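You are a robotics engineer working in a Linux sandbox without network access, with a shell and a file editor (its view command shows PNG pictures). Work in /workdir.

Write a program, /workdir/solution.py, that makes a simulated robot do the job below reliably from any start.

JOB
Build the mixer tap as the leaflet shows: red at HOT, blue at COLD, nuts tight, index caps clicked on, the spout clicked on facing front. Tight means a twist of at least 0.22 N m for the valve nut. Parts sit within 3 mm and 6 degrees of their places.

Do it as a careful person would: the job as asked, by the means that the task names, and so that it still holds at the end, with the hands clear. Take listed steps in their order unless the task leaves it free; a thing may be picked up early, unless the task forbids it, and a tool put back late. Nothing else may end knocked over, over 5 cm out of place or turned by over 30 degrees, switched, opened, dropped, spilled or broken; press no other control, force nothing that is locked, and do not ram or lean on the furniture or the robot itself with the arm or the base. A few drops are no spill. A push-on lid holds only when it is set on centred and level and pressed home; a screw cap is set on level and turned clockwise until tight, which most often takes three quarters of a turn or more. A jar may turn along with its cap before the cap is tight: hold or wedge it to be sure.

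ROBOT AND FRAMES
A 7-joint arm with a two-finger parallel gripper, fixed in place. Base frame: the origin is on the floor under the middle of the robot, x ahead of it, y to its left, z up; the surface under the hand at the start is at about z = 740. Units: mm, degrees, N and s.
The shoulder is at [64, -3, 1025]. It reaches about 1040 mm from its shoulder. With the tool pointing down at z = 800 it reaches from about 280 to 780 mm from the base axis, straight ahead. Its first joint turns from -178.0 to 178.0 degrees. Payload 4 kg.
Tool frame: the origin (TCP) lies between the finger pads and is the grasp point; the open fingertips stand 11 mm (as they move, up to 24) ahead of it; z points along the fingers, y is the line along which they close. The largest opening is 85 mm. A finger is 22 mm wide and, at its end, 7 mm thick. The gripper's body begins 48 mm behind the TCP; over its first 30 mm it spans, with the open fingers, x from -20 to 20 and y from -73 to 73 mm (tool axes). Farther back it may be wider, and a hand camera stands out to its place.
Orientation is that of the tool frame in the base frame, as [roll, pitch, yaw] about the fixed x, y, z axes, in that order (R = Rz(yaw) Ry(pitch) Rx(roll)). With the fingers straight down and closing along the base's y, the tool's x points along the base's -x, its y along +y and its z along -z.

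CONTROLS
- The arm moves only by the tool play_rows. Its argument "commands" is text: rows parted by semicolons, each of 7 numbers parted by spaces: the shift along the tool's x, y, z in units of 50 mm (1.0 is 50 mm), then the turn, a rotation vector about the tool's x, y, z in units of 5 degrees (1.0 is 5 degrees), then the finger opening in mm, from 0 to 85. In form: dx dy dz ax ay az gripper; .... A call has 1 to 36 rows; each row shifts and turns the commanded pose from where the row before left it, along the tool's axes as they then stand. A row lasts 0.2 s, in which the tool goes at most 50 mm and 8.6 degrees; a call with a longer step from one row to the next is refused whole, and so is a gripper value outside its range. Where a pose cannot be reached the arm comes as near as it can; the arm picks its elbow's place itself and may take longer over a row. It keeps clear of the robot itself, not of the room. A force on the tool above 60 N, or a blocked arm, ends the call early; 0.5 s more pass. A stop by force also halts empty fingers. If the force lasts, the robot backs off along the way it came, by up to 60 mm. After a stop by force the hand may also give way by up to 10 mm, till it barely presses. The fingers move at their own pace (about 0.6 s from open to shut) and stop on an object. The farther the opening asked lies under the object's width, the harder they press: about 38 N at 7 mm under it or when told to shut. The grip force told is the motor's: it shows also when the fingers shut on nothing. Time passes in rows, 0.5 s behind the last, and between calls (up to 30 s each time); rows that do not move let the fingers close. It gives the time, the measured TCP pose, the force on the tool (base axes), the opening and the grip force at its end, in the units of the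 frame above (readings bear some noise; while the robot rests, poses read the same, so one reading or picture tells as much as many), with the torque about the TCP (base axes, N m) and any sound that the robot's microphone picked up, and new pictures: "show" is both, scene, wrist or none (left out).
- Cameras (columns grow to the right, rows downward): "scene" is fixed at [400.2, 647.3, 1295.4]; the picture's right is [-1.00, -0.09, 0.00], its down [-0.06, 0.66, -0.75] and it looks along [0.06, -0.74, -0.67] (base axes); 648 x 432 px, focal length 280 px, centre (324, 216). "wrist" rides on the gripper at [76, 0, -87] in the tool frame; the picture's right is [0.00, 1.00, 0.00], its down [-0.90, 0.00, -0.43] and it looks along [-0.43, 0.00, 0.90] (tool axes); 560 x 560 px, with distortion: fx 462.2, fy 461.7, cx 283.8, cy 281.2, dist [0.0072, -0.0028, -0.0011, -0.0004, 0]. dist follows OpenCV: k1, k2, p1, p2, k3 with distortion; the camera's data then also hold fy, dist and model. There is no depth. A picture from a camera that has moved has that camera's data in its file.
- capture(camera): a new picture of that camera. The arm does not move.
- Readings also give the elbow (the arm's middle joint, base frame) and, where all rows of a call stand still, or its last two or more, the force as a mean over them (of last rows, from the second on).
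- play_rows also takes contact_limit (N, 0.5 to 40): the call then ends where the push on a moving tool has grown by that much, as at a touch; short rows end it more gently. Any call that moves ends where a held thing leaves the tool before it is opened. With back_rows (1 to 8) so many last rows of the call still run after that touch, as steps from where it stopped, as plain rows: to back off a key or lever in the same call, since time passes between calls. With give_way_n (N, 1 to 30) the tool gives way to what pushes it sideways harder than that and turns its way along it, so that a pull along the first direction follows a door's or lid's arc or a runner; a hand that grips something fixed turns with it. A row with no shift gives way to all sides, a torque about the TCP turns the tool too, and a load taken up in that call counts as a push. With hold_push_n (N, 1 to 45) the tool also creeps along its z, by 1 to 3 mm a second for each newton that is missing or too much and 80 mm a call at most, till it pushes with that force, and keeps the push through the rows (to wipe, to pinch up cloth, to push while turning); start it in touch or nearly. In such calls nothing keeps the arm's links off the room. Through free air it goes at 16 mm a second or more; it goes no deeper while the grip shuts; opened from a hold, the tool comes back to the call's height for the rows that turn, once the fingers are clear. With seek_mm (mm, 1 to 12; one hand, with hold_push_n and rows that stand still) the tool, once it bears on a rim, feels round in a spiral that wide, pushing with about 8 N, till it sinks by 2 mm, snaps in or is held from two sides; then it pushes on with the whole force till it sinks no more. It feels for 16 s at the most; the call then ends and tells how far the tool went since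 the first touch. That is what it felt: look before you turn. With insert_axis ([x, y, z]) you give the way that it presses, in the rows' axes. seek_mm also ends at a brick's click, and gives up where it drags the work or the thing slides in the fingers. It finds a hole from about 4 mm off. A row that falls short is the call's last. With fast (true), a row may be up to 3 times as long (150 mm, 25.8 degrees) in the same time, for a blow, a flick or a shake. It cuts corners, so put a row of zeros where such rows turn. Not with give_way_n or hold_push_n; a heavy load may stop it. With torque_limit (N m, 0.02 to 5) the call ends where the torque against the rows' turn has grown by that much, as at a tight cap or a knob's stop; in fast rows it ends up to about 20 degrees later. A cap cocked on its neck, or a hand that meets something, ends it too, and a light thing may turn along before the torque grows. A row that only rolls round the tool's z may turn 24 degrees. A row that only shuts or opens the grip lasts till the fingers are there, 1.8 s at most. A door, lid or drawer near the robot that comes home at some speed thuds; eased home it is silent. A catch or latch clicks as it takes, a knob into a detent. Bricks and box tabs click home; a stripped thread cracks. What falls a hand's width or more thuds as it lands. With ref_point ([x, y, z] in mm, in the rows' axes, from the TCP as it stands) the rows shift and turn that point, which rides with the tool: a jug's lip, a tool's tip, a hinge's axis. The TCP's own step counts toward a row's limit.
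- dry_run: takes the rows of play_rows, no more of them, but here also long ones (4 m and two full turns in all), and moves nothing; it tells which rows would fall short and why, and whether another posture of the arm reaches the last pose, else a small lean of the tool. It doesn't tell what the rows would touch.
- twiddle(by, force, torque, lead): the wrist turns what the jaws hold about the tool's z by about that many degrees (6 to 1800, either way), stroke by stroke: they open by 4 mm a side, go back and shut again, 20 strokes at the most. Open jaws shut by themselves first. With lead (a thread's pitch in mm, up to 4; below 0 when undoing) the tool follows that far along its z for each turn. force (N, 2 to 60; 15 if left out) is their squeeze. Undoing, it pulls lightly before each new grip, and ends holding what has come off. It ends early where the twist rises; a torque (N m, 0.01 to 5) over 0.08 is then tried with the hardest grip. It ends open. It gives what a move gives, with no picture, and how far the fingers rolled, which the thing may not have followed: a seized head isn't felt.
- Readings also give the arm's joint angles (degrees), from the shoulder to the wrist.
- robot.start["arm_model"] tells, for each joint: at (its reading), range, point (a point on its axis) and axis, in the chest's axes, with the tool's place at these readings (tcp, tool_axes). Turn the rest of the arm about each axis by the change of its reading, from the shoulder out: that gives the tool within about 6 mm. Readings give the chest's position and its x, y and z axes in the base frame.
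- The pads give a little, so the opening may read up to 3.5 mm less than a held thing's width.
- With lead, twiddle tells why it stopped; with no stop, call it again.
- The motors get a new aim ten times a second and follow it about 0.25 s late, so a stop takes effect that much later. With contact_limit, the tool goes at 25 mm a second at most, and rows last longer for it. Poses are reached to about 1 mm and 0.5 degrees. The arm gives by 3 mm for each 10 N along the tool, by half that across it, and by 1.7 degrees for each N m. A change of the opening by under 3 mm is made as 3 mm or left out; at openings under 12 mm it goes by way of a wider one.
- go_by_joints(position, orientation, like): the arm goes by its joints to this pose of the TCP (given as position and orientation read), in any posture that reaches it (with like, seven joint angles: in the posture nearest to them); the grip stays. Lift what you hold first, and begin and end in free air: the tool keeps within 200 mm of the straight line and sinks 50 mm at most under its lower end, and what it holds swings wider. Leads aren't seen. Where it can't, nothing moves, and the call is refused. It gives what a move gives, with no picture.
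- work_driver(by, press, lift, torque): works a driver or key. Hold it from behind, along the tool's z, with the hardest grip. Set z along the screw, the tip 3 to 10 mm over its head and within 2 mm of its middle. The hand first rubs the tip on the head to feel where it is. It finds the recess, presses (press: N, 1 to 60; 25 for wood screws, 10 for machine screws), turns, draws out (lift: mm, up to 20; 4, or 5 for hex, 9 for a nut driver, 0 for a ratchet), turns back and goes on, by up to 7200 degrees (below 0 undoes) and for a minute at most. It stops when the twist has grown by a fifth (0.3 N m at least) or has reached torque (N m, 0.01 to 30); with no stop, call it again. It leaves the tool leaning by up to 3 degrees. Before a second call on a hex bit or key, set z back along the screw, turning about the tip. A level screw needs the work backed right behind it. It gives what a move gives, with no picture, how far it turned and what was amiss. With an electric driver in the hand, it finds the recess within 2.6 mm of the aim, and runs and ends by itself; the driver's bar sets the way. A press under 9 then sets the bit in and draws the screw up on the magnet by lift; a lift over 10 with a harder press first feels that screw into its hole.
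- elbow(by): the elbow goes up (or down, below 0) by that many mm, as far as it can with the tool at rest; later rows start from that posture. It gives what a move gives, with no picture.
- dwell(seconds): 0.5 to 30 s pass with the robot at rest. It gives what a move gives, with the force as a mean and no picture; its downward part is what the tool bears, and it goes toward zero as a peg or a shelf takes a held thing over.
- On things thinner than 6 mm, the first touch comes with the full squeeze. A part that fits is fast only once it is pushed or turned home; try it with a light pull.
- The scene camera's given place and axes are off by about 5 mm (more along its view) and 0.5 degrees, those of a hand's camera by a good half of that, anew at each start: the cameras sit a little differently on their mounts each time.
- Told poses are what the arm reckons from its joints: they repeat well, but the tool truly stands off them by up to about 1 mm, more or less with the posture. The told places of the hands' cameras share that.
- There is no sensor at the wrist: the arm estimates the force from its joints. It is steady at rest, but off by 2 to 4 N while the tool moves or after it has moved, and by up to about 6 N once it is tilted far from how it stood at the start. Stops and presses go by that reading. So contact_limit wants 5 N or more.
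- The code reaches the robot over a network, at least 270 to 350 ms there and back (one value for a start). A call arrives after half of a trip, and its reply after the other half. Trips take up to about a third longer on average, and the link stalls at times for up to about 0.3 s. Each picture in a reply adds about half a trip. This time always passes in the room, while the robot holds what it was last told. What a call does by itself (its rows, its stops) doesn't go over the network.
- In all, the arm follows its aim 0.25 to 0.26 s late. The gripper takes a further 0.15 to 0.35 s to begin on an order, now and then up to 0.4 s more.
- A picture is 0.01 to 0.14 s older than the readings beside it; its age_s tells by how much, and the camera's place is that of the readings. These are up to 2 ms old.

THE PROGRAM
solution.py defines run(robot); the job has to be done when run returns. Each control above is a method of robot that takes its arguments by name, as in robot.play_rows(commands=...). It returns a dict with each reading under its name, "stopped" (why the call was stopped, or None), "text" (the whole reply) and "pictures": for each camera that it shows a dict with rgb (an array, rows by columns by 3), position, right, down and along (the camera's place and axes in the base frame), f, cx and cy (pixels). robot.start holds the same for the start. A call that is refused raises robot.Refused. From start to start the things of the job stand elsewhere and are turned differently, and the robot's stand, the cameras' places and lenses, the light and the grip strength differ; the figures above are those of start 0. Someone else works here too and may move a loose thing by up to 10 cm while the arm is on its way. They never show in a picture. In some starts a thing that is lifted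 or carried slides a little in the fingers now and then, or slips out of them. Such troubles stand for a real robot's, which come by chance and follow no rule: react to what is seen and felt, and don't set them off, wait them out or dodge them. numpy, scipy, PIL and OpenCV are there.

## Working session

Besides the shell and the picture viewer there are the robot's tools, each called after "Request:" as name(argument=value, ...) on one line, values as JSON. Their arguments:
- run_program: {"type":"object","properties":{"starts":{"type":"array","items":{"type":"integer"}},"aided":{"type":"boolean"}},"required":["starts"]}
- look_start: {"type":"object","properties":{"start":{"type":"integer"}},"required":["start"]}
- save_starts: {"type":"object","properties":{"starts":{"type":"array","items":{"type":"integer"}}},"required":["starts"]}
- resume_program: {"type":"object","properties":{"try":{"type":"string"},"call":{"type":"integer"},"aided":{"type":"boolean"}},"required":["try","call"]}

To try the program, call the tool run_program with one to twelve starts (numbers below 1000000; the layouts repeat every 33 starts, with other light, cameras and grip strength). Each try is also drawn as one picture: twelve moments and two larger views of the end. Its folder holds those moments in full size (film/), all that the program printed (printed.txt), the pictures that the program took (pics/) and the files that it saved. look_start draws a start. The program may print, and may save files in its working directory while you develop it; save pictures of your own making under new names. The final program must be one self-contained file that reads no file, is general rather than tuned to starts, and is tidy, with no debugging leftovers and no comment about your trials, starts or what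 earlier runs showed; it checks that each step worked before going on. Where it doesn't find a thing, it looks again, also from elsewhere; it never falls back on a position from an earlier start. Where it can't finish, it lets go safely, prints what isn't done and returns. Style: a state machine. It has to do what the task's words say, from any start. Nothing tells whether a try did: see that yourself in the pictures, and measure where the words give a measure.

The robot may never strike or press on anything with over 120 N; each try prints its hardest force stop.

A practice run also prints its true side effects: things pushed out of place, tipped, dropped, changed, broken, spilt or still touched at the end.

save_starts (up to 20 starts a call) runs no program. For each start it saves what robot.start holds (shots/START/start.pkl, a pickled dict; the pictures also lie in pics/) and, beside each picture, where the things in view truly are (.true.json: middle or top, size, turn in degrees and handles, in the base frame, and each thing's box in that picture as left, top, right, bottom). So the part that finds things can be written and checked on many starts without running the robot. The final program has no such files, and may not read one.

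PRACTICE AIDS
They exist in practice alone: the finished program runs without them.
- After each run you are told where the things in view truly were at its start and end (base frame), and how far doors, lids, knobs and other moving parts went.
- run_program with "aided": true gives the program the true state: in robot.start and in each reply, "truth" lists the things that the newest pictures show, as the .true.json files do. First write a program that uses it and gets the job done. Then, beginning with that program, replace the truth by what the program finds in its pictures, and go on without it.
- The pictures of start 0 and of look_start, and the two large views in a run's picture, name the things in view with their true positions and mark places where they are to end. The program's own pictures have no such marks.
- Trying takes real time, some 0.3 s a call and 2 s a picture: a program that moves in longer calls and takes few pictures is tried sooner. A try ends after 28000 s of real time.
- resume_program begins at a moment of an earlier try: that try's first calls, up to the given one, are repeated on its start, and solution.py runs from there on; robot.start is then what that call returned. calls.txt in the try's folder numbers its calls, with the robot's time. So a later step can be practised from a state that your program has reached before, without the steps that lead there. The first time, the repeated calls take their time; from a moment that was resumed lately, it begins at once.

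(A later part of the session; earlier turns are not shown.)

```bash
cd /workdir; cat src/10_head.py src/20_parts.py src/30_arm.py
```

```text
"""Builds the mixer tap in the leaflet's order.

The hand camera finds the tap's plate, is calibrated on it and then finds every part.
A state machine takes the parts one by one through find, grasp, carry, fit and check.
Units are mm, degrees, N and N m; poses are (position, rotation matrix) in the base frame.
"""
import itertools
from dataclasses import dataclass

import cv2
import numpy as np
from scipy.optimize import least_squares
from scipy.spatial.transform import Rotation

BENCH = 740.0
UP = np.array([0.0, 0.0, 1.0])


# ---------------------------------------------------------------- geometry

def wrap(angle, period=360.0):
    return (angle + period / 2) % period - period / 2


def turn(vector):
    """Rotation matrix of a rotation vector in degrees."""
    return cv2.Rodrigues(np.radians(np.asarray(vector, float)))[0]


def turn_vector(matrix):
    return Rotation.from_matrix(matrix).as_rotvec(degrees=True)


def about_z(angle):
    return turn([0, 0, angle])


def about_x(angle):
    return turn([angle, 0, 0])


def about_y(angle):
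    return turn([0, angle, 0])


def bearing(vector):
    return float(np.degrees(np.arctan2(vector[1], vector[0])))


def unit(vector):
    return vector / np.linalg.norm(vector, axis=-1, keepdims=True)


def at_height(point, z):
    return np.array([point[0], point[1], z], float)


def apart(a, b):
    """Level distance between two points."""
    return float(np.hypot(a[0] - b[0], a[1] - b[1]))


def apart3(a, b):
    """Distance between the positions of two poses."""
    return float(np.linalg.norm(a[0] - b[0]))


def angle_between(a, b):
    """Angle between the rotations of two poses."""
    return float(np.linalg.norm(turn_vector(a[1].T @ b[1])))


def attitude(heading, lean=0.0):
    """Fingers down and the camera towards `heading`; the fingertips lean that way too."""
    return about_z(heading) @ about_y(-lean) @ np.diag([1.0, -1.0, -1.0])


def line(start, end, step, angle_step=6.0):
    """Poses from one pose (left out) straight to another, in steps no longer than given."""
    shift, spin = end[0] - start[0], turn_vector(start[1].T @ end[1])
    n = int(np.ceil(max(np.linalg.norm(shift) / step, np.linalg.norm(spin) / angle_step, 1)))
    return [(start[0] + shift * k / n, start[1] @ turn(spin * k / n)) for k in range(1, n + 1)]


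# ---------------------------------------------------------------- the tap and its parts

@dataclass(frozen=True)
class Kind:
    """A kind of part. Heights count from its foot, those of its place on the tap from the bench."""
    name: str
    shape: tuple    # (radius, top) of the upright cylinders that enclose it
    rims: tuple     # (height, radius) of the level circles that show from above
    width: float    # gap of the fingers on it
    tips: float     # height of the fingertips on it
    entry: float    # height of its foot where it would stick if it were off centre
    seat: float     # height of its foot where it comes to rest
    straddle: float  # gap at which the fingertips land on its top once it is fitted
    colour: str = ""

    @property
    def height(self):
        return max(top for _, top in self.shape)

    @property
    def waist(self):
        """The height at which it is gripped when it has fallen."""
        return RISER - 9 if self.name == "spout" else self.shape[0][1] / 2

    @property
    def girth(self):
        """The gap of the fingers on it when it has fallen."""
        return self.width if self.name == "spout" else 2 * self.shape[0][0] - 0.5

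    @property
    def slack(self):
        """How far it can slide down in the fingers and still be held."""
        return min(self.height - self.tips - 5, 28)

    @property
    def clicks(self):
        return self.name.endswith(("cap", "spout"))

    def level_rims(self, foot=0.0):
        return [(0, 0, foot + height, radius) for height, radius in self.rims]


RED_VALVE, BLUE_VALVE = (Kind(f"{colour} valve", ((11.2, 20), (5, 62)), ((20, 11), (61.5, 4.4)),
                              10, 28, 74, 54, 0, colour) for colour in ("red", "blue"))
NUT = Kind("valve nut", ((20.6, 16),), ((16, 20.5), (16, 5.2)), 40.3, 3, 103, 68, 18)
SHROUD = Kind("valve shroud", ((25.2, 26),), ((26, 24.9), (26, 5.5)), 49, 8, 92, 60, 18)
HANDLE = Kind("cross handle", ((29, 21),), ((21, 11.4), (21, 5.3)), 33, 5, 116, 86, 16)
RED_CAP, BLUE_CAP = (Kind(f"{colour} index cap", ((9.5, 14),), ((13, 8.5),), 18.9, 3, 116, 107.3, 0, colour)
                     for colour in ("red", "blue"))
RING = Kind("bearing ring", ((17.6, 9),), ((9, 17.6), (8.5, 10.8)), 34.6, 2, 110, 68, 26)
COLLAR = Kind("spout collar", ((22, 14),), ((14, 21.8), (14, 11)), 43.8, 3, 110, 68, 28)
SPOUT = Kind("spout", ((14.5, 34), (10, 99)), (), 19.6, 70, 110, 82, 0)

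STEPS = [(RED_VALVE, "hot"), (BLUE_VALVE, "cold"), (NUT, "hot"), (NUT, "cold"),
         (SHROUD, "hot"), (SHROUD, "cold"), (HANDLE, "hot"), (HANDLE, "cold"),
         (RED_CAP, "hot"), (BLUE_CAP, "cold"), (RING, "middle"), (COLLAR, "middle"), (SPOUT, "middle")]
SMALL_KINDS = [RED_VALVE, BLUE_VALVE, NUT, SHROUD, HANDLE, RED_CAP, BLUE_CAP, RING, COLLAR]

# The body in the frame of its plate: x to the back, y to the left. Rims are (x, y, height, radius).
SOCKET_Y, PLATE_HEIGHT = 90.0, 12.0
SOCKET_RIMS = [(0, 0, 74, 16), (0, 0, 74, 12.5), (0, 0, 60, 25)]
SPIGOT_RIMS = [(0, 0, 110, 8.5), (0, 0, 68, 22)]
PLATE_SCREWS = [(x, y, 13, 4) for x in (-42, 42) for y in (-138, 138)]
BODY_RIMS = ([(0, y, h, r) for y in (-SOCKET_Y, SOCKET_Y) for _, _, h, r in SOCKET_RIMS]
             + SPIGOT_RIMS + PLATE_SCREWS)
LABEL = (-43.0, 11.0)      # x and height of the HOT and COLD labels
ARM_HEIGHT = 11.7          # of a handle's four arms
NUT_PITCH, NUT_TRAVEL, NUT_TORQUE = 1.5, 5.0, 0.35
NUT_THREAD = 1095.0        # degrees that a nut turns from its thread's start to its end

# The spout rises from its foot and arches over along its y axis; its stand is measured from that foot.
STAND_HEIGHT, RISER, ARCH, TUBE = 12.0, 99.0, 60.4, 9.8

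LEAFLET_WIDTH, LEAFLET_HEIGHT, LEAFLET_SLOPE = 420.0, 265.0, 0.45


def column(x, y, radius, top, foot=0.0):
    """Obstacles are upright blocks with round corners: x, y, radius, foot, top, half sides and yaw."""
    return x, y, radius, foot, top, 0, 0, 0


def slab(xs, ys, top):
    return np.mean(xs), np.mean(ys), 0, -20, top, np.ptp(xs) / 2, np.ptp(ys) / 2, 0


def on_arch(bend):
    """The middle of the spout's tube where it has bent by this angle."""
    return np.array([0, ARCH, RISER]) - about_x(-bend) @ [0, ARCH, 0]


def part_blocks(kind):
    """A part as blocks about its own foot; the spout's arch runs along y."""
    blocks = [column(0, 0, radius, top) for radius, top in kind.shape]
    if kind is SPOUT:
        blocks += [column(x, y, 10.5, z + 10, z - 10) for x, y, z in map(on_arch, range(10, 181, 10))]
        blocks.append(column(0, 2 * ARCH, 13, 100, 70))
    return blocks


BODY_BLOCKS = ([slab((-55, 55), (-150, 150), PLATE_HEIGHT), slab((-13, 13), (-70, 70), 55)]
               + [column(0, y, r, top) for y in (-SOCKET_Y, SOCKET_Y) for r, top in ((25, 60), (16.5, 74))]
               + [column(0, 0, 22, 68), column(0, 0, 10.5, 110)])
STAND_BLOCKS = [slab((-25, 25), (-25, 145), 0), column(0, 0, 10, 28), column(0, 2 * ARCH, 13, 74)]
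LEAFLET_LEVELS = [0, 4, 8, 13, 19, 26, 35, *range(45, int(LEAFLET_HEIGHT) + 1, 20)]
LEAFLET_BLOCKS = [slab((LEAFLET_SLOPE * foot - min(foot / 10, 5), 190), (-4 - LEAFLET_WIDTH / 2, LEAFLET_WIDTH / 2 + 4),
                       top) for foot, top in zip(LEAFLET_LEVELS, LEAFLET_LEVELS[1:])]


@dataclass(eq=False)
class Thing:
    """Where something stands: the middle of its foot and its turn about the upright."""
    place: np.ndarray
    yaw: float = 0.0
    kind: Kind = None
    score: float = 0.0

    def point(self, offset):
        return self.place + np.asarray(offset, float) @ about_z(self.yaw).T

    def local(self, point):
        return (point - self.place) @ about_z(self.yaw)

    def blocks(self, blocks):
        """Blocks in the thing's own frame, carried over to the base frame."""
        blocks = np.array(blocks, float)
        blocks[:, :2] = self.point(blocks[:, :3] * [1, 1, 0])[:, :2]
        blocks[:, 3:5] += self.place[2]
        blocks[:, 7] += self.yaw
        return blocks


# ---------------------------------------------------------------- the arm and the hand

CAMERA_AT = np.array([76.0, 0.0, -87.0])
CAMERA_LEAN = 25.4
PAD_WIDTH = 22.0
JOINT_MARGINS = np.array([8, 8, 8, 12, 8, 6, 22])
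MOST_RECLINE = 5.0      # an upper arm that leans back farther may meet the robot's body
MOST_ROWS = 36          # in one call
OUT_OF_REACH = "out of reach"


def fingertip(gap):
    """How far the fingertips stand ahead of the TCP; they swing on an arc as they open."""
    return 24.4 - 57 + np.sqrt(57 ** 2 - (max(gap - 10, 0) / 2) ** 2)


def hand_spheres(gap):
    """The fingers, gripper, camera and wrist as spheres (x, y, z, radius) in the tool frame."""
    half, tip = gap / 2, fingertip(gap)
    joints = np.array([[half + 3.5, tip - 3.5, 3.5], [half + 6.5, tip - 11, 6.5], [half + 7, tip - 34, 7],
                       [half + 18, tip - 48, 11], [max(54, half + 19), -71, 12], [25, -90, 14]])
    links = np.vstack([np.linspace(a, b, 3, endpoint=False) for a, b in zip(joints, joints[1:])])
    spheres = [(edge * (12 - r if z > tip - 20 else 7.5), side * y, z, r)
               for y, z, r in links for side in (-1, 1) for edge in (-1, 1)]
    spheres += [(0, y, -68, 21) for y in (-20, 0, 20)]
    spheres += [(0, 0, z, 39.5) for z in range(-118, -240, -18)] + [(0, 0, z, 48) for z in (-265, -290, -315)]
    spheres += [(80, 0, -97, 19), (52, 0, -110, 11), (-40, 0, -93, 17), (-40, 0, -107, 17)]
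    spheres += [(56, y, -147, 17) for y in (-31, -10, 10, 31)]
    return np.array(spheres, float)


class Kinematics:
    """The arm as a shoulder, an elbow and a wrist: enough to judge reach and to choose postures."""

    def __init__(self, start):
        model = start["arm_model"]
        axes, origin = np.array(start["chest axes"]), np.array(start["chest position"])
        points = np.array(model["point"] + [model["tcp"]]) @ axes + origin
        self.shoulder = at_height(points[0], points[1][2])
        self.upper, self.fore, self.hand = (np.linalg.norm(points[b] - points[a])
                                            for a, b in ((1, 3), (3, 5), (5, 7)))
        self.range = np.array(model["range"])

    def azimuth(self, point):
        return bearing(np.asarray(point)[:2] - self.shoulder[:2])

    def joints(self, pose, near=None):
        """Joint angles with the elbow up, or None where the pose is not comfortably reached.

        The wrist has two ways to any pose; with `near`, it keeps to the way of those angles if it can.
        """
        wrist = pose[0] - self.hand * pose[1][:, 2] - self.shoulder
        span = np.linalg.norm(wrist)
        bend = (span ** 2 - self.upper ** 2 - self.fore ** 2) / (2 * self.upper * self.fore)
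        if abs(bend) >= 1:
            return None
        q4 = np.arccos(bend)
        q2 = np.arccos(wrist[2] / span) - np.arctan2(self.fore * np.sin(q4), self.upper + self.fore * bend)
        q1, q2, q4 = bearing(wrist), np.degrees(q2), np.degrees(q4)
        m = (about_z(q1) @ about_y(q2 + q4)).T @ pose[1] @ about_z(180)
        q5 = -wrap(bearing(m[:, 2]), 180)
        m = about_z(q5) @ m
        q6 = np.degrees(np.arctan2(m[0, 2], m[2, 2]))
        q7 = -bearing((about_y(-q6) @ m)[:, 0])
        q = np.array([q1, q2, 0.0, q4, q5, q6, q7])
        if q2 < -MOST_RECLINE or np.any(np.minimum(q - self.range[:, 0], self.range[:, 1] - q) < JOINT_MARGINS):
            return None
        flipped = np.array([*q[:4], wrap(q5 + 180), -q6, wrap(q7 + 180)])
        if near is not None and abs(flipped[4] - near[4]) < 90 and np.all(np.abs(flipped) < self.range[:, 1] - 3):
            return flipped
        return q

    def pose(self, q):
        upper = about_z(q[0]) @ about_y(q[1])
        fore = upper @ about_z(-q[2]) @ about_y(q[3])
        tool = fore @ about_z(-q[4]) @ about_y(q[5]) @ about_z(180 - q[6])
        return self.shoulder + self.upper * upper[:, 2] + self.fore * fore[:, 2] + self.hand * tool[:, 2], tool

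    def swing(self, start, q0, end, q1):
        """The poses passed when the joints go evenly from one posture to another."""
        off0, off1 = start[0] - self.pose(q0)[0], end[0] - self.pose(q1)[0]
        n = int(max(np.abs(q1 - q0).max() / 6, np.linalg.norm(end[0] - start[0]) / 12, 2))
        poses = []
        for t in np.linspace(0, 1, n + 1):
            position, rotation = self.pose(q0 + t * (q1 - q0))
            poses.append((position + (1 - t) * off0 + t * off1, rotation))
        return poses

    def eased(self, pose):
        """The pose, leaning outwards, inwards or down as far as the reach demands; None if that does not help."""
        outwards = about_z(self.azimuth(pose[0])) @ [0, -1 if apart(pose[0], self.shoulder) > 450 else 1, 0]
        down = np.cross(UP, pose[1][:, 2])
        for lean, axis in itertools.product(range(0, 41, 2), (outwards, down)):
            candidate = pose[0], turn(lean * axis) @ pose[1]
            if self.joints(candidate) is not None:
                return candidate
        return None


def clearance(poses, spheres, blocks):
    """Least gap, up to 40 mm, between spheres that ride on the tool and upright blocks."""
    centres = np.concatenate([spheres[:, :3] @ r.T + p for p, r in poses])
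    radii = np.tile(spheres[:, 3], len(poses))
    low = centres[:, 2] - radii < blocks[:, 4].max() + 40
    centres, radii = centres[low], radii[low]
    if not len(centres):
        return 40.0
    margin = blocks[:, 2:3] + np.hypot(blocks[:, 5:6], blocks[:, 6:7]) + 90
    near = np.all((blocks[:, :2] > centres[:, :2].min(0) - margin)
                  & (blocks[:, :2] < centres[:, :2].max(0) + margin), axis=1)
    x, y, radius, foot, top, half_x, half_y, yaw = blocks[near].T
    offset = (centres[:, 0:1] - x + 1j * (centres[:, 1:2] - y)) * np.exp(-1j * np.radians(yaw))
    level = np.hypot(np.maximum(np.abs(offset.real) - half_x, 0), np.maximum(np.abs(offset.imag) - half_y, 0))
    upright = np.maximum(centres[:, 2:3] - top, foot - centres[:, 2:3])
    gaps = np.hypot(np.maximum(level - radius, 0), np.maximum(upright, 0)) - radii[:, None]
    return float(gaps.min(initial=40.0))


class Dropped(Exception):
    """The held part has left the fingers."""


class Trouble(Exception):
    """A step did not go as planned; the message says how."""


class Hand:
    """Moves the robot. Rows are relative, so it keeps track of the commanded pose."""

    def __init__(self, robot):
        self.robot = robot
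        self.reading = robot.start
        self.aim = self.pose
        self.opening = 85.0
        self.snapped = False

    @property
    def pose(self):
        rotation = Rotation.from_euler("xyz", self.reading["orientation"], degrees=True)
        return np.array(self.reading["position"], float), rotation.as_matrix()

    @property
    def joints(self):
        return np.array(self.reading["joint angles"], float)

    @property
    def gap(self):
        return self.reading["finger_gap"]

    @property
    def force(self):
        return np.array(self.reading.get("mean force", self.reading["ft_force"]), float)

    def take(self, reply):
        """Notes a reply and returns why the call stopped, if it did."""
        self.reading = reply
        self.snapped |= any(word in reply["text"].partition("heard")[2] for word in ("snap", "click"))
        stopped = reply["stopped"] or (OUT_OF_REACH if OUT_OF_REACH in reply["text"] else None)
        if stopped:
            self.aim = self.pose
            if "left the tool" in stopped:
                raise Dropped("it slipped out of the fingers")
        return stopped

    def rows(self, path):
        """The commands that lead along a path of poses."""
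        rows = [(*(r.T @ (position - p) / 50), *(turn_vector(r.T @ rotation) / 5), self.opening)
                for (p, r), (position, rotation) in zip(path, path[1:])]
        return ";".join(" ".join(f"{value:.5f}" for value in row) for row in rows)

    def can_follow(self, poses):
        """Whether the arm, as it stands, would get through these poses."""
        path = [self.aim] + poses[::-(len(poses) // MOST_ROWS + 1)][::-1]
        return "fall short" not in self.robot.dry_run(commands=self.rows(path))["text"]

    def play(self, poses, **options):
        """Goes through the poses, one a row. Returns why it stopped early, or None."""
        for first in range(0, len(poses), MOST_ROWS):
            path = [self.aim] + poses[first:first + MOST_ROWS]
            reply = self.robot.play_rows(commands=self.rows(path), **options)
            self.aim = path[-1]
            stopped = self.take(reply)
            if stopped and "on the row's line" in stopped:
                self.aim = min((pose for a, b in zip(path, path[1:]) for pose in line(a, b, 0.2)),
                               key=lambda pose: np.linalg.norm(pose[0] - self.pose[0]))
            if stopped:
                return stopped
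        return None

    def move(self, pose, step=20.0, rest=1, **options):
        return self.play(line(self.aim, pose, step) + [pose] * rest, **options)

    def shift(self, offset, step=20.0, rest=1, **options):
        return self.move((self.aim[0] + offset, self.aim[1]), step, rest, **options)

    def grip(self, opening):
        self.opening = float(np.clip(opening, 0, 85))
        self.play([self.aim] * 2)

    def trim(self):
        """After a move through free air: makes up for any drift of the commanded pose."""
        if apart3(self.aim, self.pose) > 1.6:
            goal, self.aim = self.aim, self.pose
            self.move(goal, 6)

    def unload(self):
        """Takes the push off what the hand rests on."""
        self.shift((self.pose[0] - self.aim[0]) * UP, 4)

    def seek(self, width):
        """Feels round on a rim till the held part sinks."""
        down = -self.aim[1].T @ UP
        self.play([self.aim] * 2, hold_push_n=10, seek_mm=width, insert_axis=down.tolist())
        self.aim = self.pose

    def swing(self, poses, joints):
        """Goes by the joints along these poses; in halves where they bow out too far for one call."""
        points = np.array([position for position, _ in poses])
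        chord = np.linspace(points[0], points[-1], len(points))
        if len(poses) > 4 and (np.linalg.norm(points - chord, axis=1).max() > 140
                               or points[:, 2].min() < chord[:, 2].min() - 35):
            half = len(poses) // 2
            middle = self.joints + (joints - self.joints) * half / (len(poses) - 1)
            return self.swing(poses[:half + 1], middle) or self.swing(poses[half:], joints)
        angles = Rotation.from_matrix(poses[-1][1]).as_euler("xyz", degrees=True)
        try:
            reply = self.robot.go_by_joints(position=points[-1].tolist(), orientation=angles.tolist(),
                                            like=joints.tolist())
        except self.robot.Refused:
            return self.play([pose for a, b in zip(poses, poses[1:]) for pose in line(a, b, 30)] + poses[-1:])
        self.aim = poses[-1]
        return self.take(reply)
```

```bash
cd /workdir; grep -n "CARRY spout" runs/054_start352/log.txt | head; n=$(grep -n "CARRY spout" runs/054_start352/log.txt | head -1 | cut -d: -f1); sed -n "$((n-22)),$((n+30))p" runs/054_start352/log.txt | cut -c1-220
```

```text
722:CARRY spout collar middle
753:CARRY spout middle
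1176:CARRY spout middle
   #559 play t1590  aim [600.5, 21.3, 833.6] at [600.8, 20.3, 833.6] [179.8, -0.1, -49.6] F [3.7, 1.8, 1.3] T [-0.34, 0.43, -0.05] g 34.4 q3 1 
   #560 play t1592  aim [600.5, 21.3, 833.6] at [600.6, 21.4, 833.4] [179.9, -0.1, -49.6] F [2.5, 0.9, 1.7] T [-0.07, 0.4, -0.05] g 48.3 q3 1 
   #561 play t1595  aim [600.5, 21.3, 833.6] at [600.2, 20.7, 908.3] [179.9, -0.1, -49.6] F [3.1, 0.7, 1.2] T [0.0, 0.49, -0.02] g 48.3 q3 1 
CHECK bearing ring middle
   #562 play t1597  aim [600.5, 21.3, 908.6] at [600.2, 20.6, 908.2] [179.8, -0.1, -49.6] F [2.9, 0.7, 0.8] T [-0.01, 0.48, 0.0] g 26.5 q3 1 
   #563 play t1600 {'contact_limit': 10.0} aim [600.5, 21.3, 908.6] at [600.3, 20.6, 851.8] [179.8, -0.1, -49.6] F [3.7, 0.5, 1.5] T [-0.09, 0.63, 0.09] g 26.5 q3 2 
   #564 play t1603 {'contact_limit': 10.0} aim [600.8, 20.9, 852.4] at [600.9, 20.5, 840.6] [179.8, 0.0, -49.6] F [3.1, 1.2, 1.3] T [-0.05, 0.58, 0.02] g 26.5 q3 2 stopped in row 10: TOUCH
   #565 play t1606  aim [600.8, 20.9, 840.6] at [600.3, 20.5, 907.7] [179.8, -0.1, -49.6] F [2.5, 1.9, 1.5] T [-0.22, 0.41, 0.05] g 26.5 q3 2 
ADVANCE bearing ring middle
CHOOSE spout collar middle
APPROACH spout collar middle part [817.6, -142.3, 740.0] yaw 0 lean 8 head -4
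   #566 play t1607  aim [600.8, 20.9, 907.6] at [600.4, 20.4, 907.8] [179.8, -0.1, -49.6] F [2.5, 1.9, 2.0] T [-0.22, 0.39, 0.06] g 58.4 q3 2 
   #567 play t1611 {'contact_limit': 14.0} aim [600.8, 20.9, 907.6] at [600.7, 20.6, 959.3] [179.8, -0.1, -49.6] F [2.8, 1.1, 0.9] T [0.04, 0.53, 0.01] g 58.4 q3 2 
   #568 go_b t1616  aim [806.8, -141.5, 930.0] at [806.9, -141.7, 929.5] [179.5, -11.8, -4.3] F [3.0, 0.2, 0.8] T [0.06, 0.52, -0.06] g 58.4 q3 -3 
   #569 play t1620 {'contact_limit': 14.0} aim [806.8, -141.5, 930.0] at [806.3, -141.7, 839.9] [179.9, -7.9, -4.3] F [3.1, 1.6, 1.6] T [-0.24, 0.5, -0.01] g 58.4 q3 -2 
   #570 capture 80
GRASP spout collar middle part [818.0, -141.1, 740.0] yaw 0 lean 8 head -4
   #571 play t1623 {'contact_limit': 14.0} aim [806.8, -141.5, 840.4] at [811.1, -141.0, 810.3] [179.9, -7.9, -4.3] F [2.5, 1.7, 1.6] T [-0.17, 0.45, 0.04] g 58.4 q3 -2 
   #572 play t1626 {'contact_limit': 14.0} aim [811.4, -140.6, 810.7] at [817.8, -140.4, 765.9] [179.9, -7.9, -4.3] F [3.1, 0.8, 1.7] T [0.01, 0.57, 0.11] g 58.4 q3 -2 
   #573 play t1629  aim [817.6, -141.0, 766.2] at [817.9, -140.5, 766.4] [180.0, -7.9, -4.3] F [2.3, 1.1, 1.6] T [-0.02, 0.51, 0.05] g 43.7 q3 -2 
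   #574 play t1630  aim [817.6, -141.0, 766.2] at [817.9, -140.5, 766.4] [180.0, -7.9, -4.3] F [2.4, 1.4, 1.5] T [-0.04, 0.52, 0.06] g 43.7 q3 -2 
   #575 play t1632  aim [817.6, -141.0, 766.2] at [818.0, -141.4, 811.7] [179.7, -9.7, -4.2] F [2.2, 1.0, 0.5] T [-0.13, 0.48, 0.02] g 43.7 q3 -2 
CARRY spout collar middle
   #576 play t1640 {'contact_limit': 14.0} aim [817.6, -141.0, 811.2] at [817.5, -140.6, 975.2] [179.1, -15.8, -3.8] F [2.0, 1.4, 0.6] T [-0.12, 0.42, -0.01] g 43.7 q3 -2 
   #577 go_b t1644  aim [600.7, 20.7, 975.0] at [601.1, 20.8, 975.3] [-179.8, -8.1, 54.0] F [3.8, 0.7, 0.5] T [-0.03, 0.63, 0.06] g 43.3 q3 -0 
   #578 play t1648 {'contact_limit': 14.0} aim [600.7, 20.7, 975.0] at [600.8, 20.9, 890.5] [-179.8, -8.1, 53.9] F [1.5, 1.6, 0.4] T [-0.17, 0.37, 0.04] g 43.3 q3 -1 
FIT spout collar middle
   #579 play t1656 {'contact_limit': 10.0} aim [600.7, 20.7, 891.4] at [600.0, 20.7, 834.2] [-179.8, -8.1, 53.9] F [1.8, 1.1, 2.6] T [-0.14, 0.37, -0.06] g 43.3 q3 -2 stopped in row 32: TOUCH
RELEASE spout collar middle
   #580 play t1657  aim [600.7, 20.7, 834.2] at [600.1, 20.7, 834.2] [-179.8, -8.1, 53.9] F [1.5, 1.0, 2.3] T [-0.08, 0.31, -0.06] g 43.3 q3 -2 
   #581 play t1658  aim [600.7, 20.7, 834.2] at [600.0, 20.7, 834.1] [-179.8, -8.1, 54.4] F [2.6, 1.1, 2.0] T [-0.08, 0.44, 0.07] g 58.4 q3 -2 
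   #582 play t1661  aim [600.7, 20.7, 834.2] at [594.4, 11.4, 909.3] [-179.9, -8.1, 54.4] F [3.1, 1.0, 2.3] T [-0.17, 0.59, 0.05] g 58.4 q3 -2 
CHECK spout collar middle
   #583 go_b t1668  aim [600.8, 20.9, 907.4] at [600.7, 21.0, 907.0] [179.9, -0.1, -49.8] F [2.4, 1.9, 1.0] T [-0.32, 0.37, 0.06] g 58.4 q3 2 
   #584 play t1670  aim [600.8, 20.9, 907.4] at [600.7, 20.9, 906.9] [179.9, -0.1, -49.7] F [2.6, 2.0, 1.3] T [-0.34, 0.42, 0.06] g 28.3 q3 2 
   #585 play t1672 {'contact_limit': 10.0} aim [600.8, 20.9, 907.4] at [600.6, 20.9, 856.4] [179.9, 0.0, -49.7] F [1.9, 1.7, 0.5] T [-0.22, 0.32, -0.02] g 28.3 q3 1 
   #586 play t1676 {'contact_limit': 10.0} aim [600.8, 20.9, 857.2] at [600.8, 21.0, 845.5] [179.9, 0.0, -49.7] F [1.0, 2.1, 2.4] T [-0.24, 0.28, 0.16] g 28.3 q3 1 stopped in row 10: TOUCH
   #587 play t1678  aim [600.8, 20.9, 845.4] at [600.4, 20.6, 908.3] [179.9, -0.1, -49.7] F [1.3, 0.9, 1.5] T [-0.11, 0.35, -0.03] g 28.3 q3 1 
ADVANCE spout collar middle
CHOOSE spout middle
APPROACH spout middle part [725.8, -104.8, 751.5] yaw -0 lean 40 head -0
   #588 play t1680  aim [600.8, 20.9, 907.4] at [600.3, 20.6, 907.8] [179.9, -0.1, -49.7] F [1.5, 1.2, 1.3] T [-0.15, 0.37, -0.01] g 85.3 q3 1 
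   #589 go_b t1684  aim [586.4, -35.1, 1028.6] at [586.8, -34.8, 1028.5] [179.7, -46.3, -3.6] F [0.7, -1.8, 0.1] T [0.29, 0.29, 0.36] g 85.3 q3 -2 
   #590 capture 81
   #591 play t1687  aim [586.4, -35.1, 1028.6] at [586.9, -35.1, 1028.3] [179.7, -46.3, -3.7] F [1.3, -1.1, 0.0] T [0.25, 0.38, 0.31] g 34.4 q3 -2 
   #592 go_b t1691  aim [677.6, -104.6, 879.0] at [677.8, -104.5, 879.3] [179.9, -40.2, -0.1] F [1.1, -0.1, 1.1] T [0.11, 0.47, 0.12] g 34.4 q3 3 
   #593 capture 82
GRASP spout middle part [725.9, -105.0, 751.5] yaw -0 lean 40 head -0
   #594 play t1694 {'contact_limit': 14.0} aim [677.6, -104.6, 879.0] at [696.5, -105.5, 855.6] [179.9, -40.2, -0.2] F [1.3, 0.3, 0.3] T [-0.04, 0.31, -0.03] g 34.4 q3 6 
   #595 play t1697 {'contact_limit': 14.0} aim [697.0, -104.9, 856.0] at [725.7, -105.0, 821.4] [179.9, -40.2, -0.1] F [0.4, 0.0, 1.4] T [0.06, 0.39, 0.03] g 34.4 q3 8 
   #596 play t1699  aim [725.9, -105.0, 821.5] at [725.6, -105.1, 821.6] [179.9, -40.2, -0.2] F [0.4, 0.0, 1.7] T [0.06, 0.45, -0.01] g 19.5 q3 8 
   #597 play t1700  aim [725.9, -105.0, 821.5] at [725.6, -105.1, 821.6] [179.9, -40.2, -0.2] F [0.3, -0.1, 1.9] T [0.07, 0.43, 0.01] g 19.5 q3 8 
   #598 play t1702  aim [725.9, -105.0, 821.5] at [725.8, -105.0, 866.3] [180.0, -40.1, -0.1] F [1.3, -0.6, -1.7] T [0.02, 0.43, 0.15] g 19.5 q3 -0 
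```

```bash
cd /workdir; sed -n "753,800p" runs/054_start352/log.txt | cut -c1-240; ls runs/054_start352 runs/054_start352/film
```

```text
CARRY spout middle
   #599 play t1708 {'contact_limit': 14.0} aim [725.9, -105.0, 866.5] at [725.2, -105.0, 974.1] [-179.8, -40.0, -0.3] F [1.1, -1.2, -2.1] T [0.1, 0.3, 0.16] g 16.8 q3 27 
   dry every row is in reach
   #601 play t1716  aim [725.9, -105.0, 975.0] at [603.8, 17.8, 974.7] [180.0, -40.1, 87.3] F [2.1, 2.3, -0.2] T [-0.37, 0.29, 0.19] g 16.8 q3 3 
   #602 play t1717  aim [604.2, 17.4, 975.0] at [600.5, 21.3, 974.8] [179.7, -39.9, 90.0] F [3.3, 0.2, -0.6] T [-0.16, 0.46, 0.28] g 16.8 q3 3 
   #603 play t1720 {'contact_limit': 14.0} aim [600.8, 20.8, 975.0] at [600.6, 20.3, 950.5] [179.8, -39.9, 90.0] F [1.5, 1.9, -0.8] T [-0.38, 0.26, 0.23] g 16.8 q3 3 
FIT spout middle
   #604 play t1724 {'contact_limit': 10.0} aim [600.8, 20.8, 951.1] at [601.1, 20.5, 930.9] [179.7, -39.3, 89.8] F [3.6, 1.7, 1.9] T [-0.57, 0.6, 0.19] g 16.8 q3 4 stopped in row 15: TOUCH
   #605 play t1739 {'hold_push_n': 10, 'seek_mm': 5, 'insert_axis': [-0.6427876096865393, 0.0, 0.766044443118978]} aim [600.8, 20.8, 930.9] at [587.8, -1.4, 868.0] [-177.8, -31.0, 84.1] F [2.9, 0.4, -0.7] T [-0.25, 0.48, 0.15] g 16.8 q3 9 t
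   #606 play t1743 {'contact_limit': 10.0} aim [587.8, -1.4, 868.0] at [587.5, -1.0, 896.2] [-177.7, -31.3, 84.2] F [3.3, 1.3, -1.2] T [-0.23, 0.56, 0.32] g 16.8 q3 9 
RELEASE spout middle
   #607 play t1744  aim [587.8, -1.4, 895.6] at [587.5, -1.1, 895.9] [-177.7, -31.3, 84.1] F [3.5, 1.3, -1.3] T [-0.21, 0.58, 0.32] g 16.8 q3 9 
   #608 play t1746  aim [587.8, -1.4, 896.2] at [587.7, -1.2, 897.0] [-177.8, -31.3, 84.1] F [3.1, 0.4, 2.0] T [-0.14, 0.34, 0.22] g 33.6 q3 9 
   #609 play t1749  aim [587.8, -1.4, 896.2] at [587.0, -40.5, 960.9] [-177.7, -31.3, 84.1] F [3.8, 1.8, 0.5] T [-0.07, 0.69, 0.26] g 33.6 q3 11 
CHECK_SPOUT spout middle
   #610 play t1751  aim [586.7, -40.1, 960.4] at [587.0, -40.4, 960.7] [-177.7, -31.3, 84.1] F [3.9, 1.9, 0.3] T [-0.08, 0.68, 0.27] g 84.8 q3 11 
   #611 play t1754 {'contact_limit': 14.0} aim [586.7, -40.1, 960.4] at [586.5, -41.2, 1005.4] [-177.8, -31.3, 84.2] F [2.2, 1.0, 0.7] T [0.05, 0.4, 0.1] g 84.8 q3 12 
   #612 go_b t1759  aim [792.8, 213.7, 1129.7] at [792.7, 213.6, 1129.3] [168.3, -63.9, 30.1] F [1.9, -0.8, 0.0] T [0.21, 0.32, 0.31] g 84.8 q3 5 
   #613 go_b t1764  aim [452.8, 125.6, 1075.3] at [451.8, 125.5, 1074.7] [-179.9, -55.5, -49.9] F [2.3, -1.7, 0.0] T [0.19, 0.33, 0.06] g 84.8 q3 1 
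   #614 capture 83
   #615 go_b t1772  aim [308.9, 15.4, 969.2] at [308.9, 15.2, 969.0] [-176.5, 24.4, 3.1] F [3.9, 1.3, 2.1] T [-0.05, 0.38, 0.29] g 84.8 q3 -1 
   #616 go_b t1780  aim [452.6, -83.6, 1075.3] at [452.5, -84.3, 1075.6] [179.7, -55.5, 50.2] F [1.4, -0.1, 0.9] T [0.04, 0.36, 0.24] g 84.8 q3 2 
   #617 capture 84
SETBACK spout middle it is not on the tap
COUNT_SETBACK spout middle it is not on the tap
WITHDRAW spout middle
   #618 play t1782  aim [452.6, -83.6, 1075.3] at [452.7, -83.8, 1075.1] [179.8, -55.5, 50.2] F [1.9, 0.6, 1.1] T [0.01, 0.4, 0.21] g 84.8 q3 2 
SEARCH spout middle
   #619 play t1783  aim [452.6, -83.6, 1075.3] at [452.7, -83.8, 1075.1] [179.8, -55.5, 50.2] F [1.9, 0.6, 1.0] T [-0.01, 0.41, 0.23] g 84.8 q3 2 
   #620 go_b t1787  aim [465.0, -102.2, 961.7] at [464.8, -102.4, 961.4] [-176.3, -22.8, 15.5] F [2.1, 1.1, 0.4] T [-0.13, 0.42, 0.03] g 84.8 q3 2 
   #621 go_b t1791  aim [586.4, -35.3, 1028.6] at [586.3, -35.0, 1028.2] [179.9, -46.5, -3.6] F [2.2, -1.1, -0.3] T [0.24, 0.41, 0.26] g 84.8 q3 1 
   #622 capture 85
   #623 play t1793  aim [586.4, -35.3, 1028.6] at [586.3, -35.3, 1028.0] [179.9, -46.5, -3.6] F [2.0, -1.4, 0.2] T [0.26, 0.44, 0.28] g 84.8 q3 1 
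   #624 go_b t1797  aim [450.2, 334.6, 1078.8] at [449.8, 334.7, 1078.5] [179.8, -25.5, 40.6] F [2.5, 0.1, 2.1] T [0.0, 0.63, 0.11] g 84.8 q3 -3 
   #625 capture 86
   #626 go_b t1799  aim [444.2, 125.3, 1078.8] at [444.2, 125.1, 1078.8] [-179.9, -25.4, 18.1] F [1.9, 0.7, 1.2] T [-0.1, 0.42, 0.01] g 84.8 q3 6 
   #627 capture 87
   #628 go_b t1802  aim [460.7, -82.2, 1080.0] at [460.4, -82.7, 1079.5] [179.9, -22.5, -11.5] F [1.9, 0.7, 0.6] T [-0.01, 0.47, 0.09] g 84.8 q3 8 
   #629 capture 88
   #630 go_b t1806  aim [448.7, -286.4, 1078.8] at [448.9, -286.6, 1078.7] [-179.7, -25.5, -36.2] F [1.5, 0.5, 1.2] T [0.14, 0.36, 0.0] g 84.8 q3 2 
   #631 capture 89
   #632 go_b t1810  aim [725.3, -292.4, 1078.8] at [725.5, -292.5, 1078.1] [180.0, -25.2, -23.9] F [0.2, 0.2, 0.6] T [0.19, 0.2, 0.11] g 84.8 q3 -0 
   #633 capture 90
   #634 go_b t1813  aim [722.9, -81.2, 1078.8] at [723.3, -82.7, 1078.5] [179.9, -25.5, -6.9] F [1.3, 0.6, 0.4] T [-0.01, 0.38, 0.01] g 84.8 q3 0 
   #635 capture 91
   #636 go_b t1815  aim [723.2, 129.0, 1078.8] at [723.4, 128.9, 1078.7] [179.9, -25.4, 11.0] F [2.5, 0.6, -0.3] T [-0.01, 0.33, 0.09] g 84.8 q3 -1 
   #637 capture 92
   #638 go_b t1818  aim [726.1, 340.8, 1078.8] at [725.6, 340.7, 1078.8] [179.9, -25.3, 27.2] F [2.3, 0.7, 1.3] T [0.03, 0.38, 0.12] g 84.8 q3 -2 
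runs/054_start352:
calls.txt
film
film.png
log.txt
pics
printed.txt
shots.pkl
solution.py

runs/054_start352/film:
00_0s.png
01_48s.png
02_151s.png
03_243s.png
04_474s.png
05_732s.png
06_1029s.png
07_1271s.png
08_1743s.png
09_2144s.png
10_2832s.png
11_3086s.png
```

```bash
cd /workdir; cat src/50_plan.py
```

```text
# ---------------------------------------------------------------- choosing poses and paths

LOOK_BACK = 75.0        # the hand looks at a part from this far behind the grasp
LEANS = (0, 2, 5, -5, 8, -10, 12, -15, 16, 20, 25, 30, 35, 40, 45, 50)
HANDLE_LEAN = 16        # at more than this the pads ride up on a handle's arms
LEAST_ROOM = 3.0
HANDY = 500.0           # distance from the shoulder at which the hand can lean every way
LOW_LEANS = (-41, 63)   # the hand's range of lean with the fingertips on the bench
SITES = [(x, y, 0) for x in range(-170, 191, 40) for y in range(-340, 341, 40)]
SLIDES = (-20, 20, -45, 45)
DRAGS = [about_z(angle) @ [length, 0, 0] for length in (30, 55, 80) for angle in range(0, 360, 15)]
# Where a fallen part may come between the pads, best first: how far up from their tips and how far off their middle.
BITES = [(9, 0), (6, 0), (3, 0), (6, 7), (6, -7), (3, 7), (3, -7), (1, 0), (-1, 0)]
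IN_PLACE = np.zeros(3), np.eye(3)


@dataclass
class Hold:
    """How a part sits in the hand: its foot in the tool frame, and how the hand leans and heads while it is upright.

    The spout may also be held by its arch, where the tube has bent by some angle.
    """
    kind: Kind
    lean: float
    foot: np.ndarray
    spin: float = 0.0
    bend: float = 0.0

    @classmethod
    def planned(cls, kind, lean):
        """The lowest corner of the fingertips stays at the kind's height, whatever the lean."""
        up = attitude(0, lean).T @ UP
        if kind is SPOUT:
            return cls(kind, lean, -kind.tips * up)
        back = 0 if kind is HANDLE else np.clip(lean / 3, -6, 6)
        on_axis = np.array([-back, 0, fingertip(kind.width)])
        return cls(kind, lean, on_axis - (kind.tips + (PAD_WIDTH / 2 - abs(back)) * abs(up[0])) * up)

    def pose(self, foot, heading):
        """The hand's pose that has the part standing upright on this foot."""
        rotation = attitude(heading, self.lean)
        return foot - rotation @ self.foot, rotation

    def tilts(self):
        """The tilts at which the hand can set the part on the bench, the least first.

        One that cannot stand on its edge is let go a little past that, to tip onto its foot.
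        """
        edge = 78 if self.kind is HANDLE else 90
        tilts = (edge, -edge) if self.kind is SPOUT else (0, edge, -edge, 180)
        return [tilt for tilt in tilts if LOW_LEANS[0] <= wrap(self.lean - tilt) <= LOW_LEANS[1]]

    def spheres(self):
        """The part as spheres in the tool frame, also where it would hang if it slid."""
        blocks = part_blocks(self.kind) + [column(0, 0, self.kind.shape[0][0], 0, -self.kind.slack)]
        beads = np.array([(x, y, z, radius) for x, y, radius, foot, top, *_ in blocks
                          for z in np.linspace(foot + min(radius, 12), max(top - radius, foot + 12), 4)], float)
        to_tool = about_x(-self.bend) @ attitude(self.spin, self.lean)
        return np.column_stack([self.foot + beads[:, :3] @ to_tool, beads[:, 3]])


@dataclass
class Access:
    """A way to a part: the hold, the hand's heading, and how far before or behind the part it comes down."""
    cost: float
    hold: Hold
    heading: float
    slide: np.ndarray


def backed(pose, distance):
    return pose[0] - distance * pose[1][:, 2], pose[1]


def lifted(pose, distance):
    return pose[0] + distance * UP, pose[1]


def balls(points, radius):
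    return np.column_stack([points, np.full(len(points), radius)])


def crowding(room):
    """The cost of passing something this closely."""
    return 300 / np.clip(room, 0.5, 25)


def open_for(kind):
    return max(kind.width + 14, 30)


class Planner:
    """Chooses poses that the arm reaches and paths that keep clear of what stands on the bench."""

    def __init__(self, arm, world):
        self.arm, self.world = arm, world
        self.floor = BENCH      # ways across that are higher than this are tried first
        self.misses = []        # poses in which a grip has failed

    def reaches(self, *poses):
        return all(self.arm.joints(pose) is not None for pose in poses)

    def doubt(self, pose):
        """The cost of a grip that is like those which failed."""
        return 300 * sum(apart3(pose, miss) < 20 and angle_between(pose, miss) < 20 for miss in self.misses)

    @staticmethod
    def sees(pose, point, blocks):
        """Whether no block hides a point from the hand's camera."""
        camera = pose[0] + pose[1] @ CAMERA_AT
        sight = np.linspace(camera, point + 30 * unit(camera - point), 16)
        return clearance([IN_PLACE], balls(sight, 9), blocks) > 0

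    def view(self, target, distance, slant=0.0, heading=None):
        """A free pose whose camera looks at the target, as nearly `slant` degrees from straight down as it can."""
        heading = self.arm.azimuth(target) if heading is None else heading
        spheres, blocks = hand_spheres(85), self.world.blocks()
        for angle in sorted(range(-21, 45, 3), key=lambda angle: abs(angle - slant - 0.5)):
            rotation = attitude(heading, CAMERA_LEAN + angle)
            pose = target - distance * attitude(heading, angle)[:, 2] - rotation @ CAMERA_AT, rotation
            if self.reaches(pose) and clearance([pose], spheres, blocks) > 20:
                return pose
        return None

    def headings(self, hold, thing):
        """The headings from which a part can be gripped: a handle between its arms, the spout across its arch."""
        if thing.kind is SPOUT:
            return [thing.yaw + hold.spin]
        if thing.kind is HANDLE:
            return thing.yaw + np.arange(45, 360, 90)
        return self.arm.azimuth(thing.place) + np.arange(-130, 131, 6.5)

    def gate(self, pose, slide):
        """Where the hand comes down before it slides to a pose."""
        return self.arm.eased((pose[0] + slide + 6 * UP, pose[1])) if slide.any() else pose

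    def ends(self, access, place):
        """The poses on a way in: where the hand looks from, its gate, and where it grips."""
        pose = access.hold.pose(place, access.heading)
        gate = self.gate(pose, access.slide) or pose
        return self.arm.eased(backed(gate, LOOK_BACK)), gate, pose

    def access(self, hold, thing, slides=(0,), rise=0.0):
        """The best way for the open hand to a part and up again, or None. It can rise so far without leaning."""
        spheres, blocks = hand_spheres(open_for(hold.kind)), self.world.around(thing)
        arch = thing.blocks(part_blocks(SPOUT)[3:]) if thing.kind is SPOUT else None
        best = None
        for heading in self.headings(hold, thing):
            pose = hold.pose(thing.place, heading)
            most = clearance([pose], spheres, blocks) if self.reaches(pose, lifted(pose, rise)) else -np.inf
            aside = abs(wrap(heading - self.arm.azimuth(thing.place)))
            for length in slides if most >= LEAST_ROOM else ():
                slide = about_z(heading) @ [length, 0, 0]
                cost = 0.6 * abs(hold.lean) + 0.03 * aside + 0.3 * abs(length) + self.doubt(pose)
                if best and best.cost < cost + crowding(most):
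                    continue
                gate = self.gate(pose, slide)
                look, high = (gate and self.arm.eased(move(gate, LOOK_BACK)) for move in (backed, lifted))
                if not (look and high):
                    continue
                room = clearance(line(gate, pose, 10) + line(gate, look, 12) + line(gate, high, 12), spheres, blocks)
                if arch is not None:
                    room = min(room, clearance(line(look, pose, 10), spheres, arch))
                cost += crowding(room) + 30 * (not self.sees(look, thing.place + hold.kind.height * UP, blocks))
                if room >= LEAST_ROOM and (not best or cost < best.cost):
                    best = Access(cost, hold, heading, slide)
        return best

    def hover(self, kind, station):
        """Where a part's foot is before it is lowered onto its place."""
        return self.world.station(station, self.world.top(station) + max(16, kind.slack + 8))

    def placing(self, hold, station):
        """The best way to set a held part on its place, or None. A spout that was picked up may go on askew."""
        seated = self.world.seated(hold.kind, station)
        rise = self.hover(hold.kind, station)[2] - seated.place[2]
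        twists = (0, -25, 25) if hold.kind is SPOUT and abs(hold.lean) > max(LEANS) else (0,)
        ways = (self.access(hold, Thing(seated.place, seated.yaw + twist, hold.kind), rise=rise) for twist in twists)
        return next(filter(None, ways), None)

    def grasp(self, part, station=None):
        """The best grasp on a part, from which it can also be fitted at the station if one is given; or None.

        Where something overhangs the part, the hand comes down before or behind it and slides in.
        """
        best = None
        for slides in ((0,), SLIDES):
            for lean in (lean for lean in LEANS if part.kind is not HANDLE or lean <= HANDLE_LEAN):
                if best and best.cost < 0.6 * abs(lean) + 17 + 20 * (slides is SLIDES):
                    break
                taking = self.access(Hold.planned(part.kind, lean), part, slides)
                if (taking and (not best or taking.cost < best.cost)
                        and (not station or self.placing(taking.hold, station))):
                    best = taking
        return best

    @staticmethod
    def grips(part):
        """The grips on a fallen part in which the hand points well down: lean, spin, bend, place and rotation."""
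        spout = part.kind is SPOUT
        level = bearing(part.axes[2]) if part.tilt % 180 > 5 else 0
        spins = {SPOUT: (0, 180), HANDLE: (0, 90, 180, 270)}.get(part.kind, level + np.arange(0, 360, 15))
        for bend, spin, lean in itertools.product(range(0, 181 if spout else 1, 30), spins, range(-180, 180, 3)):
            rotation = part.axes @ about_x(-bend) @ attitude(spin, lean)
            if (rotation[2, 2] < -np.cos(np.radians(LOW_LEANS[1])) and abs(rotation[2, 1]) < 0.45 + 0.2 * spout
                    and (not spout or 50 <= abs(lean) <= 130)):
                yield lean, spin * spout, bend, part.foot + part.axes @ on_arch(bend) if bend else part.waist, rotation

    def strokes(self, hold, part):
        """How often a part has yet to be picked up, after this hold, before it is the right way up.

        The spout is fitted straight away if it lay flat, so that its pose in the hand is well known.
        """
        if part.kind is SPOUT and not hold.bend and abs(part.axes[2, 0]) > 0.999 and self.placing(hold, "middle"):
            return 0
        return min((round(abs(tilt) / 90) for tilt in hold.tilts()), default=9)

    def pick(self, part):
        """The grip on a fallen part that does most to right it: the strokes left, the hold and the pose; or None."""
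        kind, best = part.kind, None
        blocks = np.vstack([self.world.blocks(), column(0, 0, 1500, BENCH)])
        shut, opened = hand_spheres(kind.girth), hand_spheres(kind.girth + 14)
        for lean, spin, bend, place, rotation in self.grips(part):
            flank = np.outer(np.linspace(-1, 1, 9), attitude(spin, lean)[2]) * kind.shape[0][1] / 2
            for depth, aside in BITES:
                pose = place + rotation @ [aside, 0, depth - fingertip(kind.girth)], rotation
                back = self.reaches(pose) and self.arm.eased(backed(pose, LOOK_BACK))
                if not back:
                    break
                on_pads = np.mean((np.abs(flank[:, 0] - aside) < PAD_WIDTH / 2 - 1) & (flank[:, 2] < depth - 1))
                if on_pads < 0.3 or clearance([pose], shut, blocks) < 1.8:
                    continue
                room = clearance(line(back, pose, 15) + [lifted(pose, 20)], opened, blocks[:-1])
                if room < 1.5:
                    continue
                hold = Hold(kind, lean, rotation.T @ (part.foot - pose[0]), spin, bend)
                cost = crowding(room) - 6 * depth + 3 * abs(aside) + 60 * abs(rotation[2, 1]) + 20 * rotation[2, 2]
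                cost += sum(0.25 * abs(wrap(lean - tilt) - 10) for tilt in hold.tilts()[:1]) + self.doubt(pose)
                if not best or cost < best[0]:
                    strokes = self.strokes(hold, part)
                    cost += strokes * (40 if kind is SPOUT else 1000)
                    if strokes < 9 and (not best or cost < best[0]):
                        best = cost, strokes, hold, pose
                break
        return best and best[1:]

    def nips(self, part):
        """The poses in which the fingers hold a part end to end, if it lies on its side."""
        length, spheres = part.kind.height, hand_spheres(part.kind.height)
        middle = part.foot + length / 2 * part.axes[:, 2]
        rotations = [attitude(bearing(part.axes[:, 2]) + side, lean)
                     for lean in (0, 15, -15, 30, -30, 45) for side in (90, -90)]
        poses = [(middle + r @ [aside, 0, depth - fingertip(length)], r)
                 for depth, aside in BITES[:7] for r in rotations]
        return [pose for pose in poses if abs(part.tilt - 90) < 20 and part.kind not in (HANDLE, SPOUT)
                and clearance([pose], spheres, np.array([column(0, 0, 1500, BENCH)])) > 1.8]

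    def presses(self, part):
        """The poses in which the shut fingertips rest on a part's top."""
        top = at_height(part.waist, max(spot[2] for spot in part.spots if apart(spot, part.waist) < 26))
        slants = [turn(about_z(side) @ [slant, 0, 0]) for slant in (0, 10, 20, 30, 40, 50)
                  for side in range(0, 360 if slant else 1, 30)]
        return [(top - r @ [*np.clip(-30 * r[2, :2], [-9, -5], [9, 5]), fingertip(0)], r) for slant in slants
                for r in (slant @ attitude(self.arm.azimuth(top) + aside) for aside in range(-150, 151, 30))]

    def drag(self, part):
        """How the fingers can draw a part into the open: their opening, their pose on it and the shift; or None."""
        blocks, spots = self.world.blocks(), balls(part.spots, 0)
        least = min(clearance([IN_PLACE], spots, blocks), 3) - 1

        def openness(shift):
            place = part.waist + shift
            funnel = np.array([(*(place + height * UP), 22 + 0.3 * height) for height in range(10, 250, 25)])
            beyond = abs(apart(place, self.arm.shoulder) - HANDY) - 200
            return clearance([IN_PLACE], funnel, blocks) - max(beyond, 0) - 0.1 * np.linalg.norm(shift)

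        shifts = [shift for shift in sorted(DRAGS, key=openness, reverse=True)
                  if clearance(line(IN_PLACE, (shift, np.eye(3)), 5), spots, blocks) >= least]
        ways = (part.kind.height + 12, self.nips(part), 0), (0, self.presses(part), 6)
        for (opening, poses, sink), room in itertools.product(ways, (7, 1.5)):
            spheres = hand_spheres(opening)
            poses = [pose for pose in poses if self.reaches(pose, backed(pose, 50))
                     and clearance(line(backed(pose, 50), lifted(pose, -sink), 10), spheres, blocks) > room]
            for shift, pose in itertools.product(shifts, poses[:40]):
                end = pose[0] + shift, pose[1]
                path = line(pose, end, 8) + line(end, backed(end, 50), 10)
                if self.reaches(end, path[-1]) and clearance(path, spheres, blocks) > room:
                    return opening, pose, shift
        return None

    def site(self, hold, near, station):
        """A free place to set a held part down, from which it can be taken further: its rest and the hand's pose."""
        kind, blocks = hold.kind, self.world.blocks()
        spheres = np.vstack([hand_spheres(kind.girth + 14), hold.spheres()])
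        spots = sorted(self.world.tap.point(SITES),
                       key=lambda spot: apart(spot, near) + 1.5 * abs(apart(spot, self.arm.shoulder) - HANDY))
        for tilt, spot, aside in itertools.product(hold.tilts(), spots, (0, 45, -45, 90, -90)):
            heading = self.arm.azimuth(spot) + aside
            axes = about_z(heading) @ about_y(tilt) @ about_z(-hold.spin) @ about_x(hold.bend)
            rest = Fallen(kind, np.zeros(3), axes)
            rest.foot = spot - at_height(rest.waist, rest.spots[:, 2].min())
            rotation = attitude(heading, hold.lean - tilt)
            pose = rest.foot - rotation @ hold.foot, rotation
            poses = [pose, lifted(pose, 50), backed(pose, 50)]
            if not self.reaches(*poses) or clearance(poses, spheres, blocks) < 25:
                continue
            if tilt == 0 and self.grasp(Thing(spot, heading, kind), station):
                return rest, pose
            again = tilt and self.pick(rest)
            if again and (again[0] < round(abs(tilt) / 90) or kind is HANDLE and tilt != 180):
                return rest, pose
        raise Trouble("there is no free place to set it down")

    def route(self, start, joints, goal, spheres, straight=False):
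        """The lowest clear way: straight up to one pose, across to another, straight down.

        The way across is that of the joints or, if asked for and the joints can follow, a straight one.
        Returns its poses and, unless it is straight, the joint angles at its end.
        """
        arm, blocks = self.arm, self.world.blocks()
        lofty = np.vstack([blocks, column(0, 0, 1500, BENCH + RED_VALVE.height)])
        least = min(3, clearance([start, goal], spheres, blocks) - 1)
        heights = sorted(BENCH + np.r_[0, 100:420:15, 420:661:30], key=lambda height: max(self.floor - height, 0))

        def raised(pose, height):
            """The pose at this height, or as near to it as the arm reaches."""
            rises = np.arange(height - pose[0][2], 1, -30)
            return next(filter(None, (arm.eased(lifted(pose, rise)) for rise in rises)), pose)

        for least, height in itertools.product((least, least - 15), heights):
            up, down = raised(start, height), raised(goal, height)
            across, ending = [up] + line(up, down, 6, 2.5), None
            if not (straight and self.reaches(*across)
                    and np.abs(np.diff([arm.joints(pose) for pose in across], axis=0)).max() < 12):
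                ending = arm.joints(down, arm.joints(goal))
                across = arm.swing(up, joints if up is start else arm.joints(up, joints), down, ending)
            if (clearance(across, spheres, lofty) >= 14
                    and clearance(line(start, up, 12) + line(down, goal, 12), spheres, blocks) >= least):
                return across, ending
        raise Trouble("there is no clear way for the hand")

    def nut_stroke(self, foot):
        """The heading at which a clockwise stroke on a nut begins, and the stroke's length."""
        hold, spheres = Hold.planned(NUT, 0), hand_spheres(NUT.width + 12)
        blocks = self.world.around(Thing(foot, 0, NUT))
        offsets = np.arange(135, -136, -15)
        poses = [hold.pose(foot, self.arm.azimuth(foot) + offset) for offset in offsets]
        free = [self.reaches(pose, lifted(pose, 60)) and clearance([pose], spheres, blocks) > 6 for pose in poses]
        runs = [(n, -abs(offsets[i] + offsets[i + n]), i) for n in range(3, 13) for i in range(len(offsets) - n)
                if all(free[i:i + n + 1])]
        if not runs:
            raise Trouble("there is no room to turn the nut")
        n, _, first = max(runs)
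        return self.arm.azimuth(foot) + offsets[first], 15 * n
```

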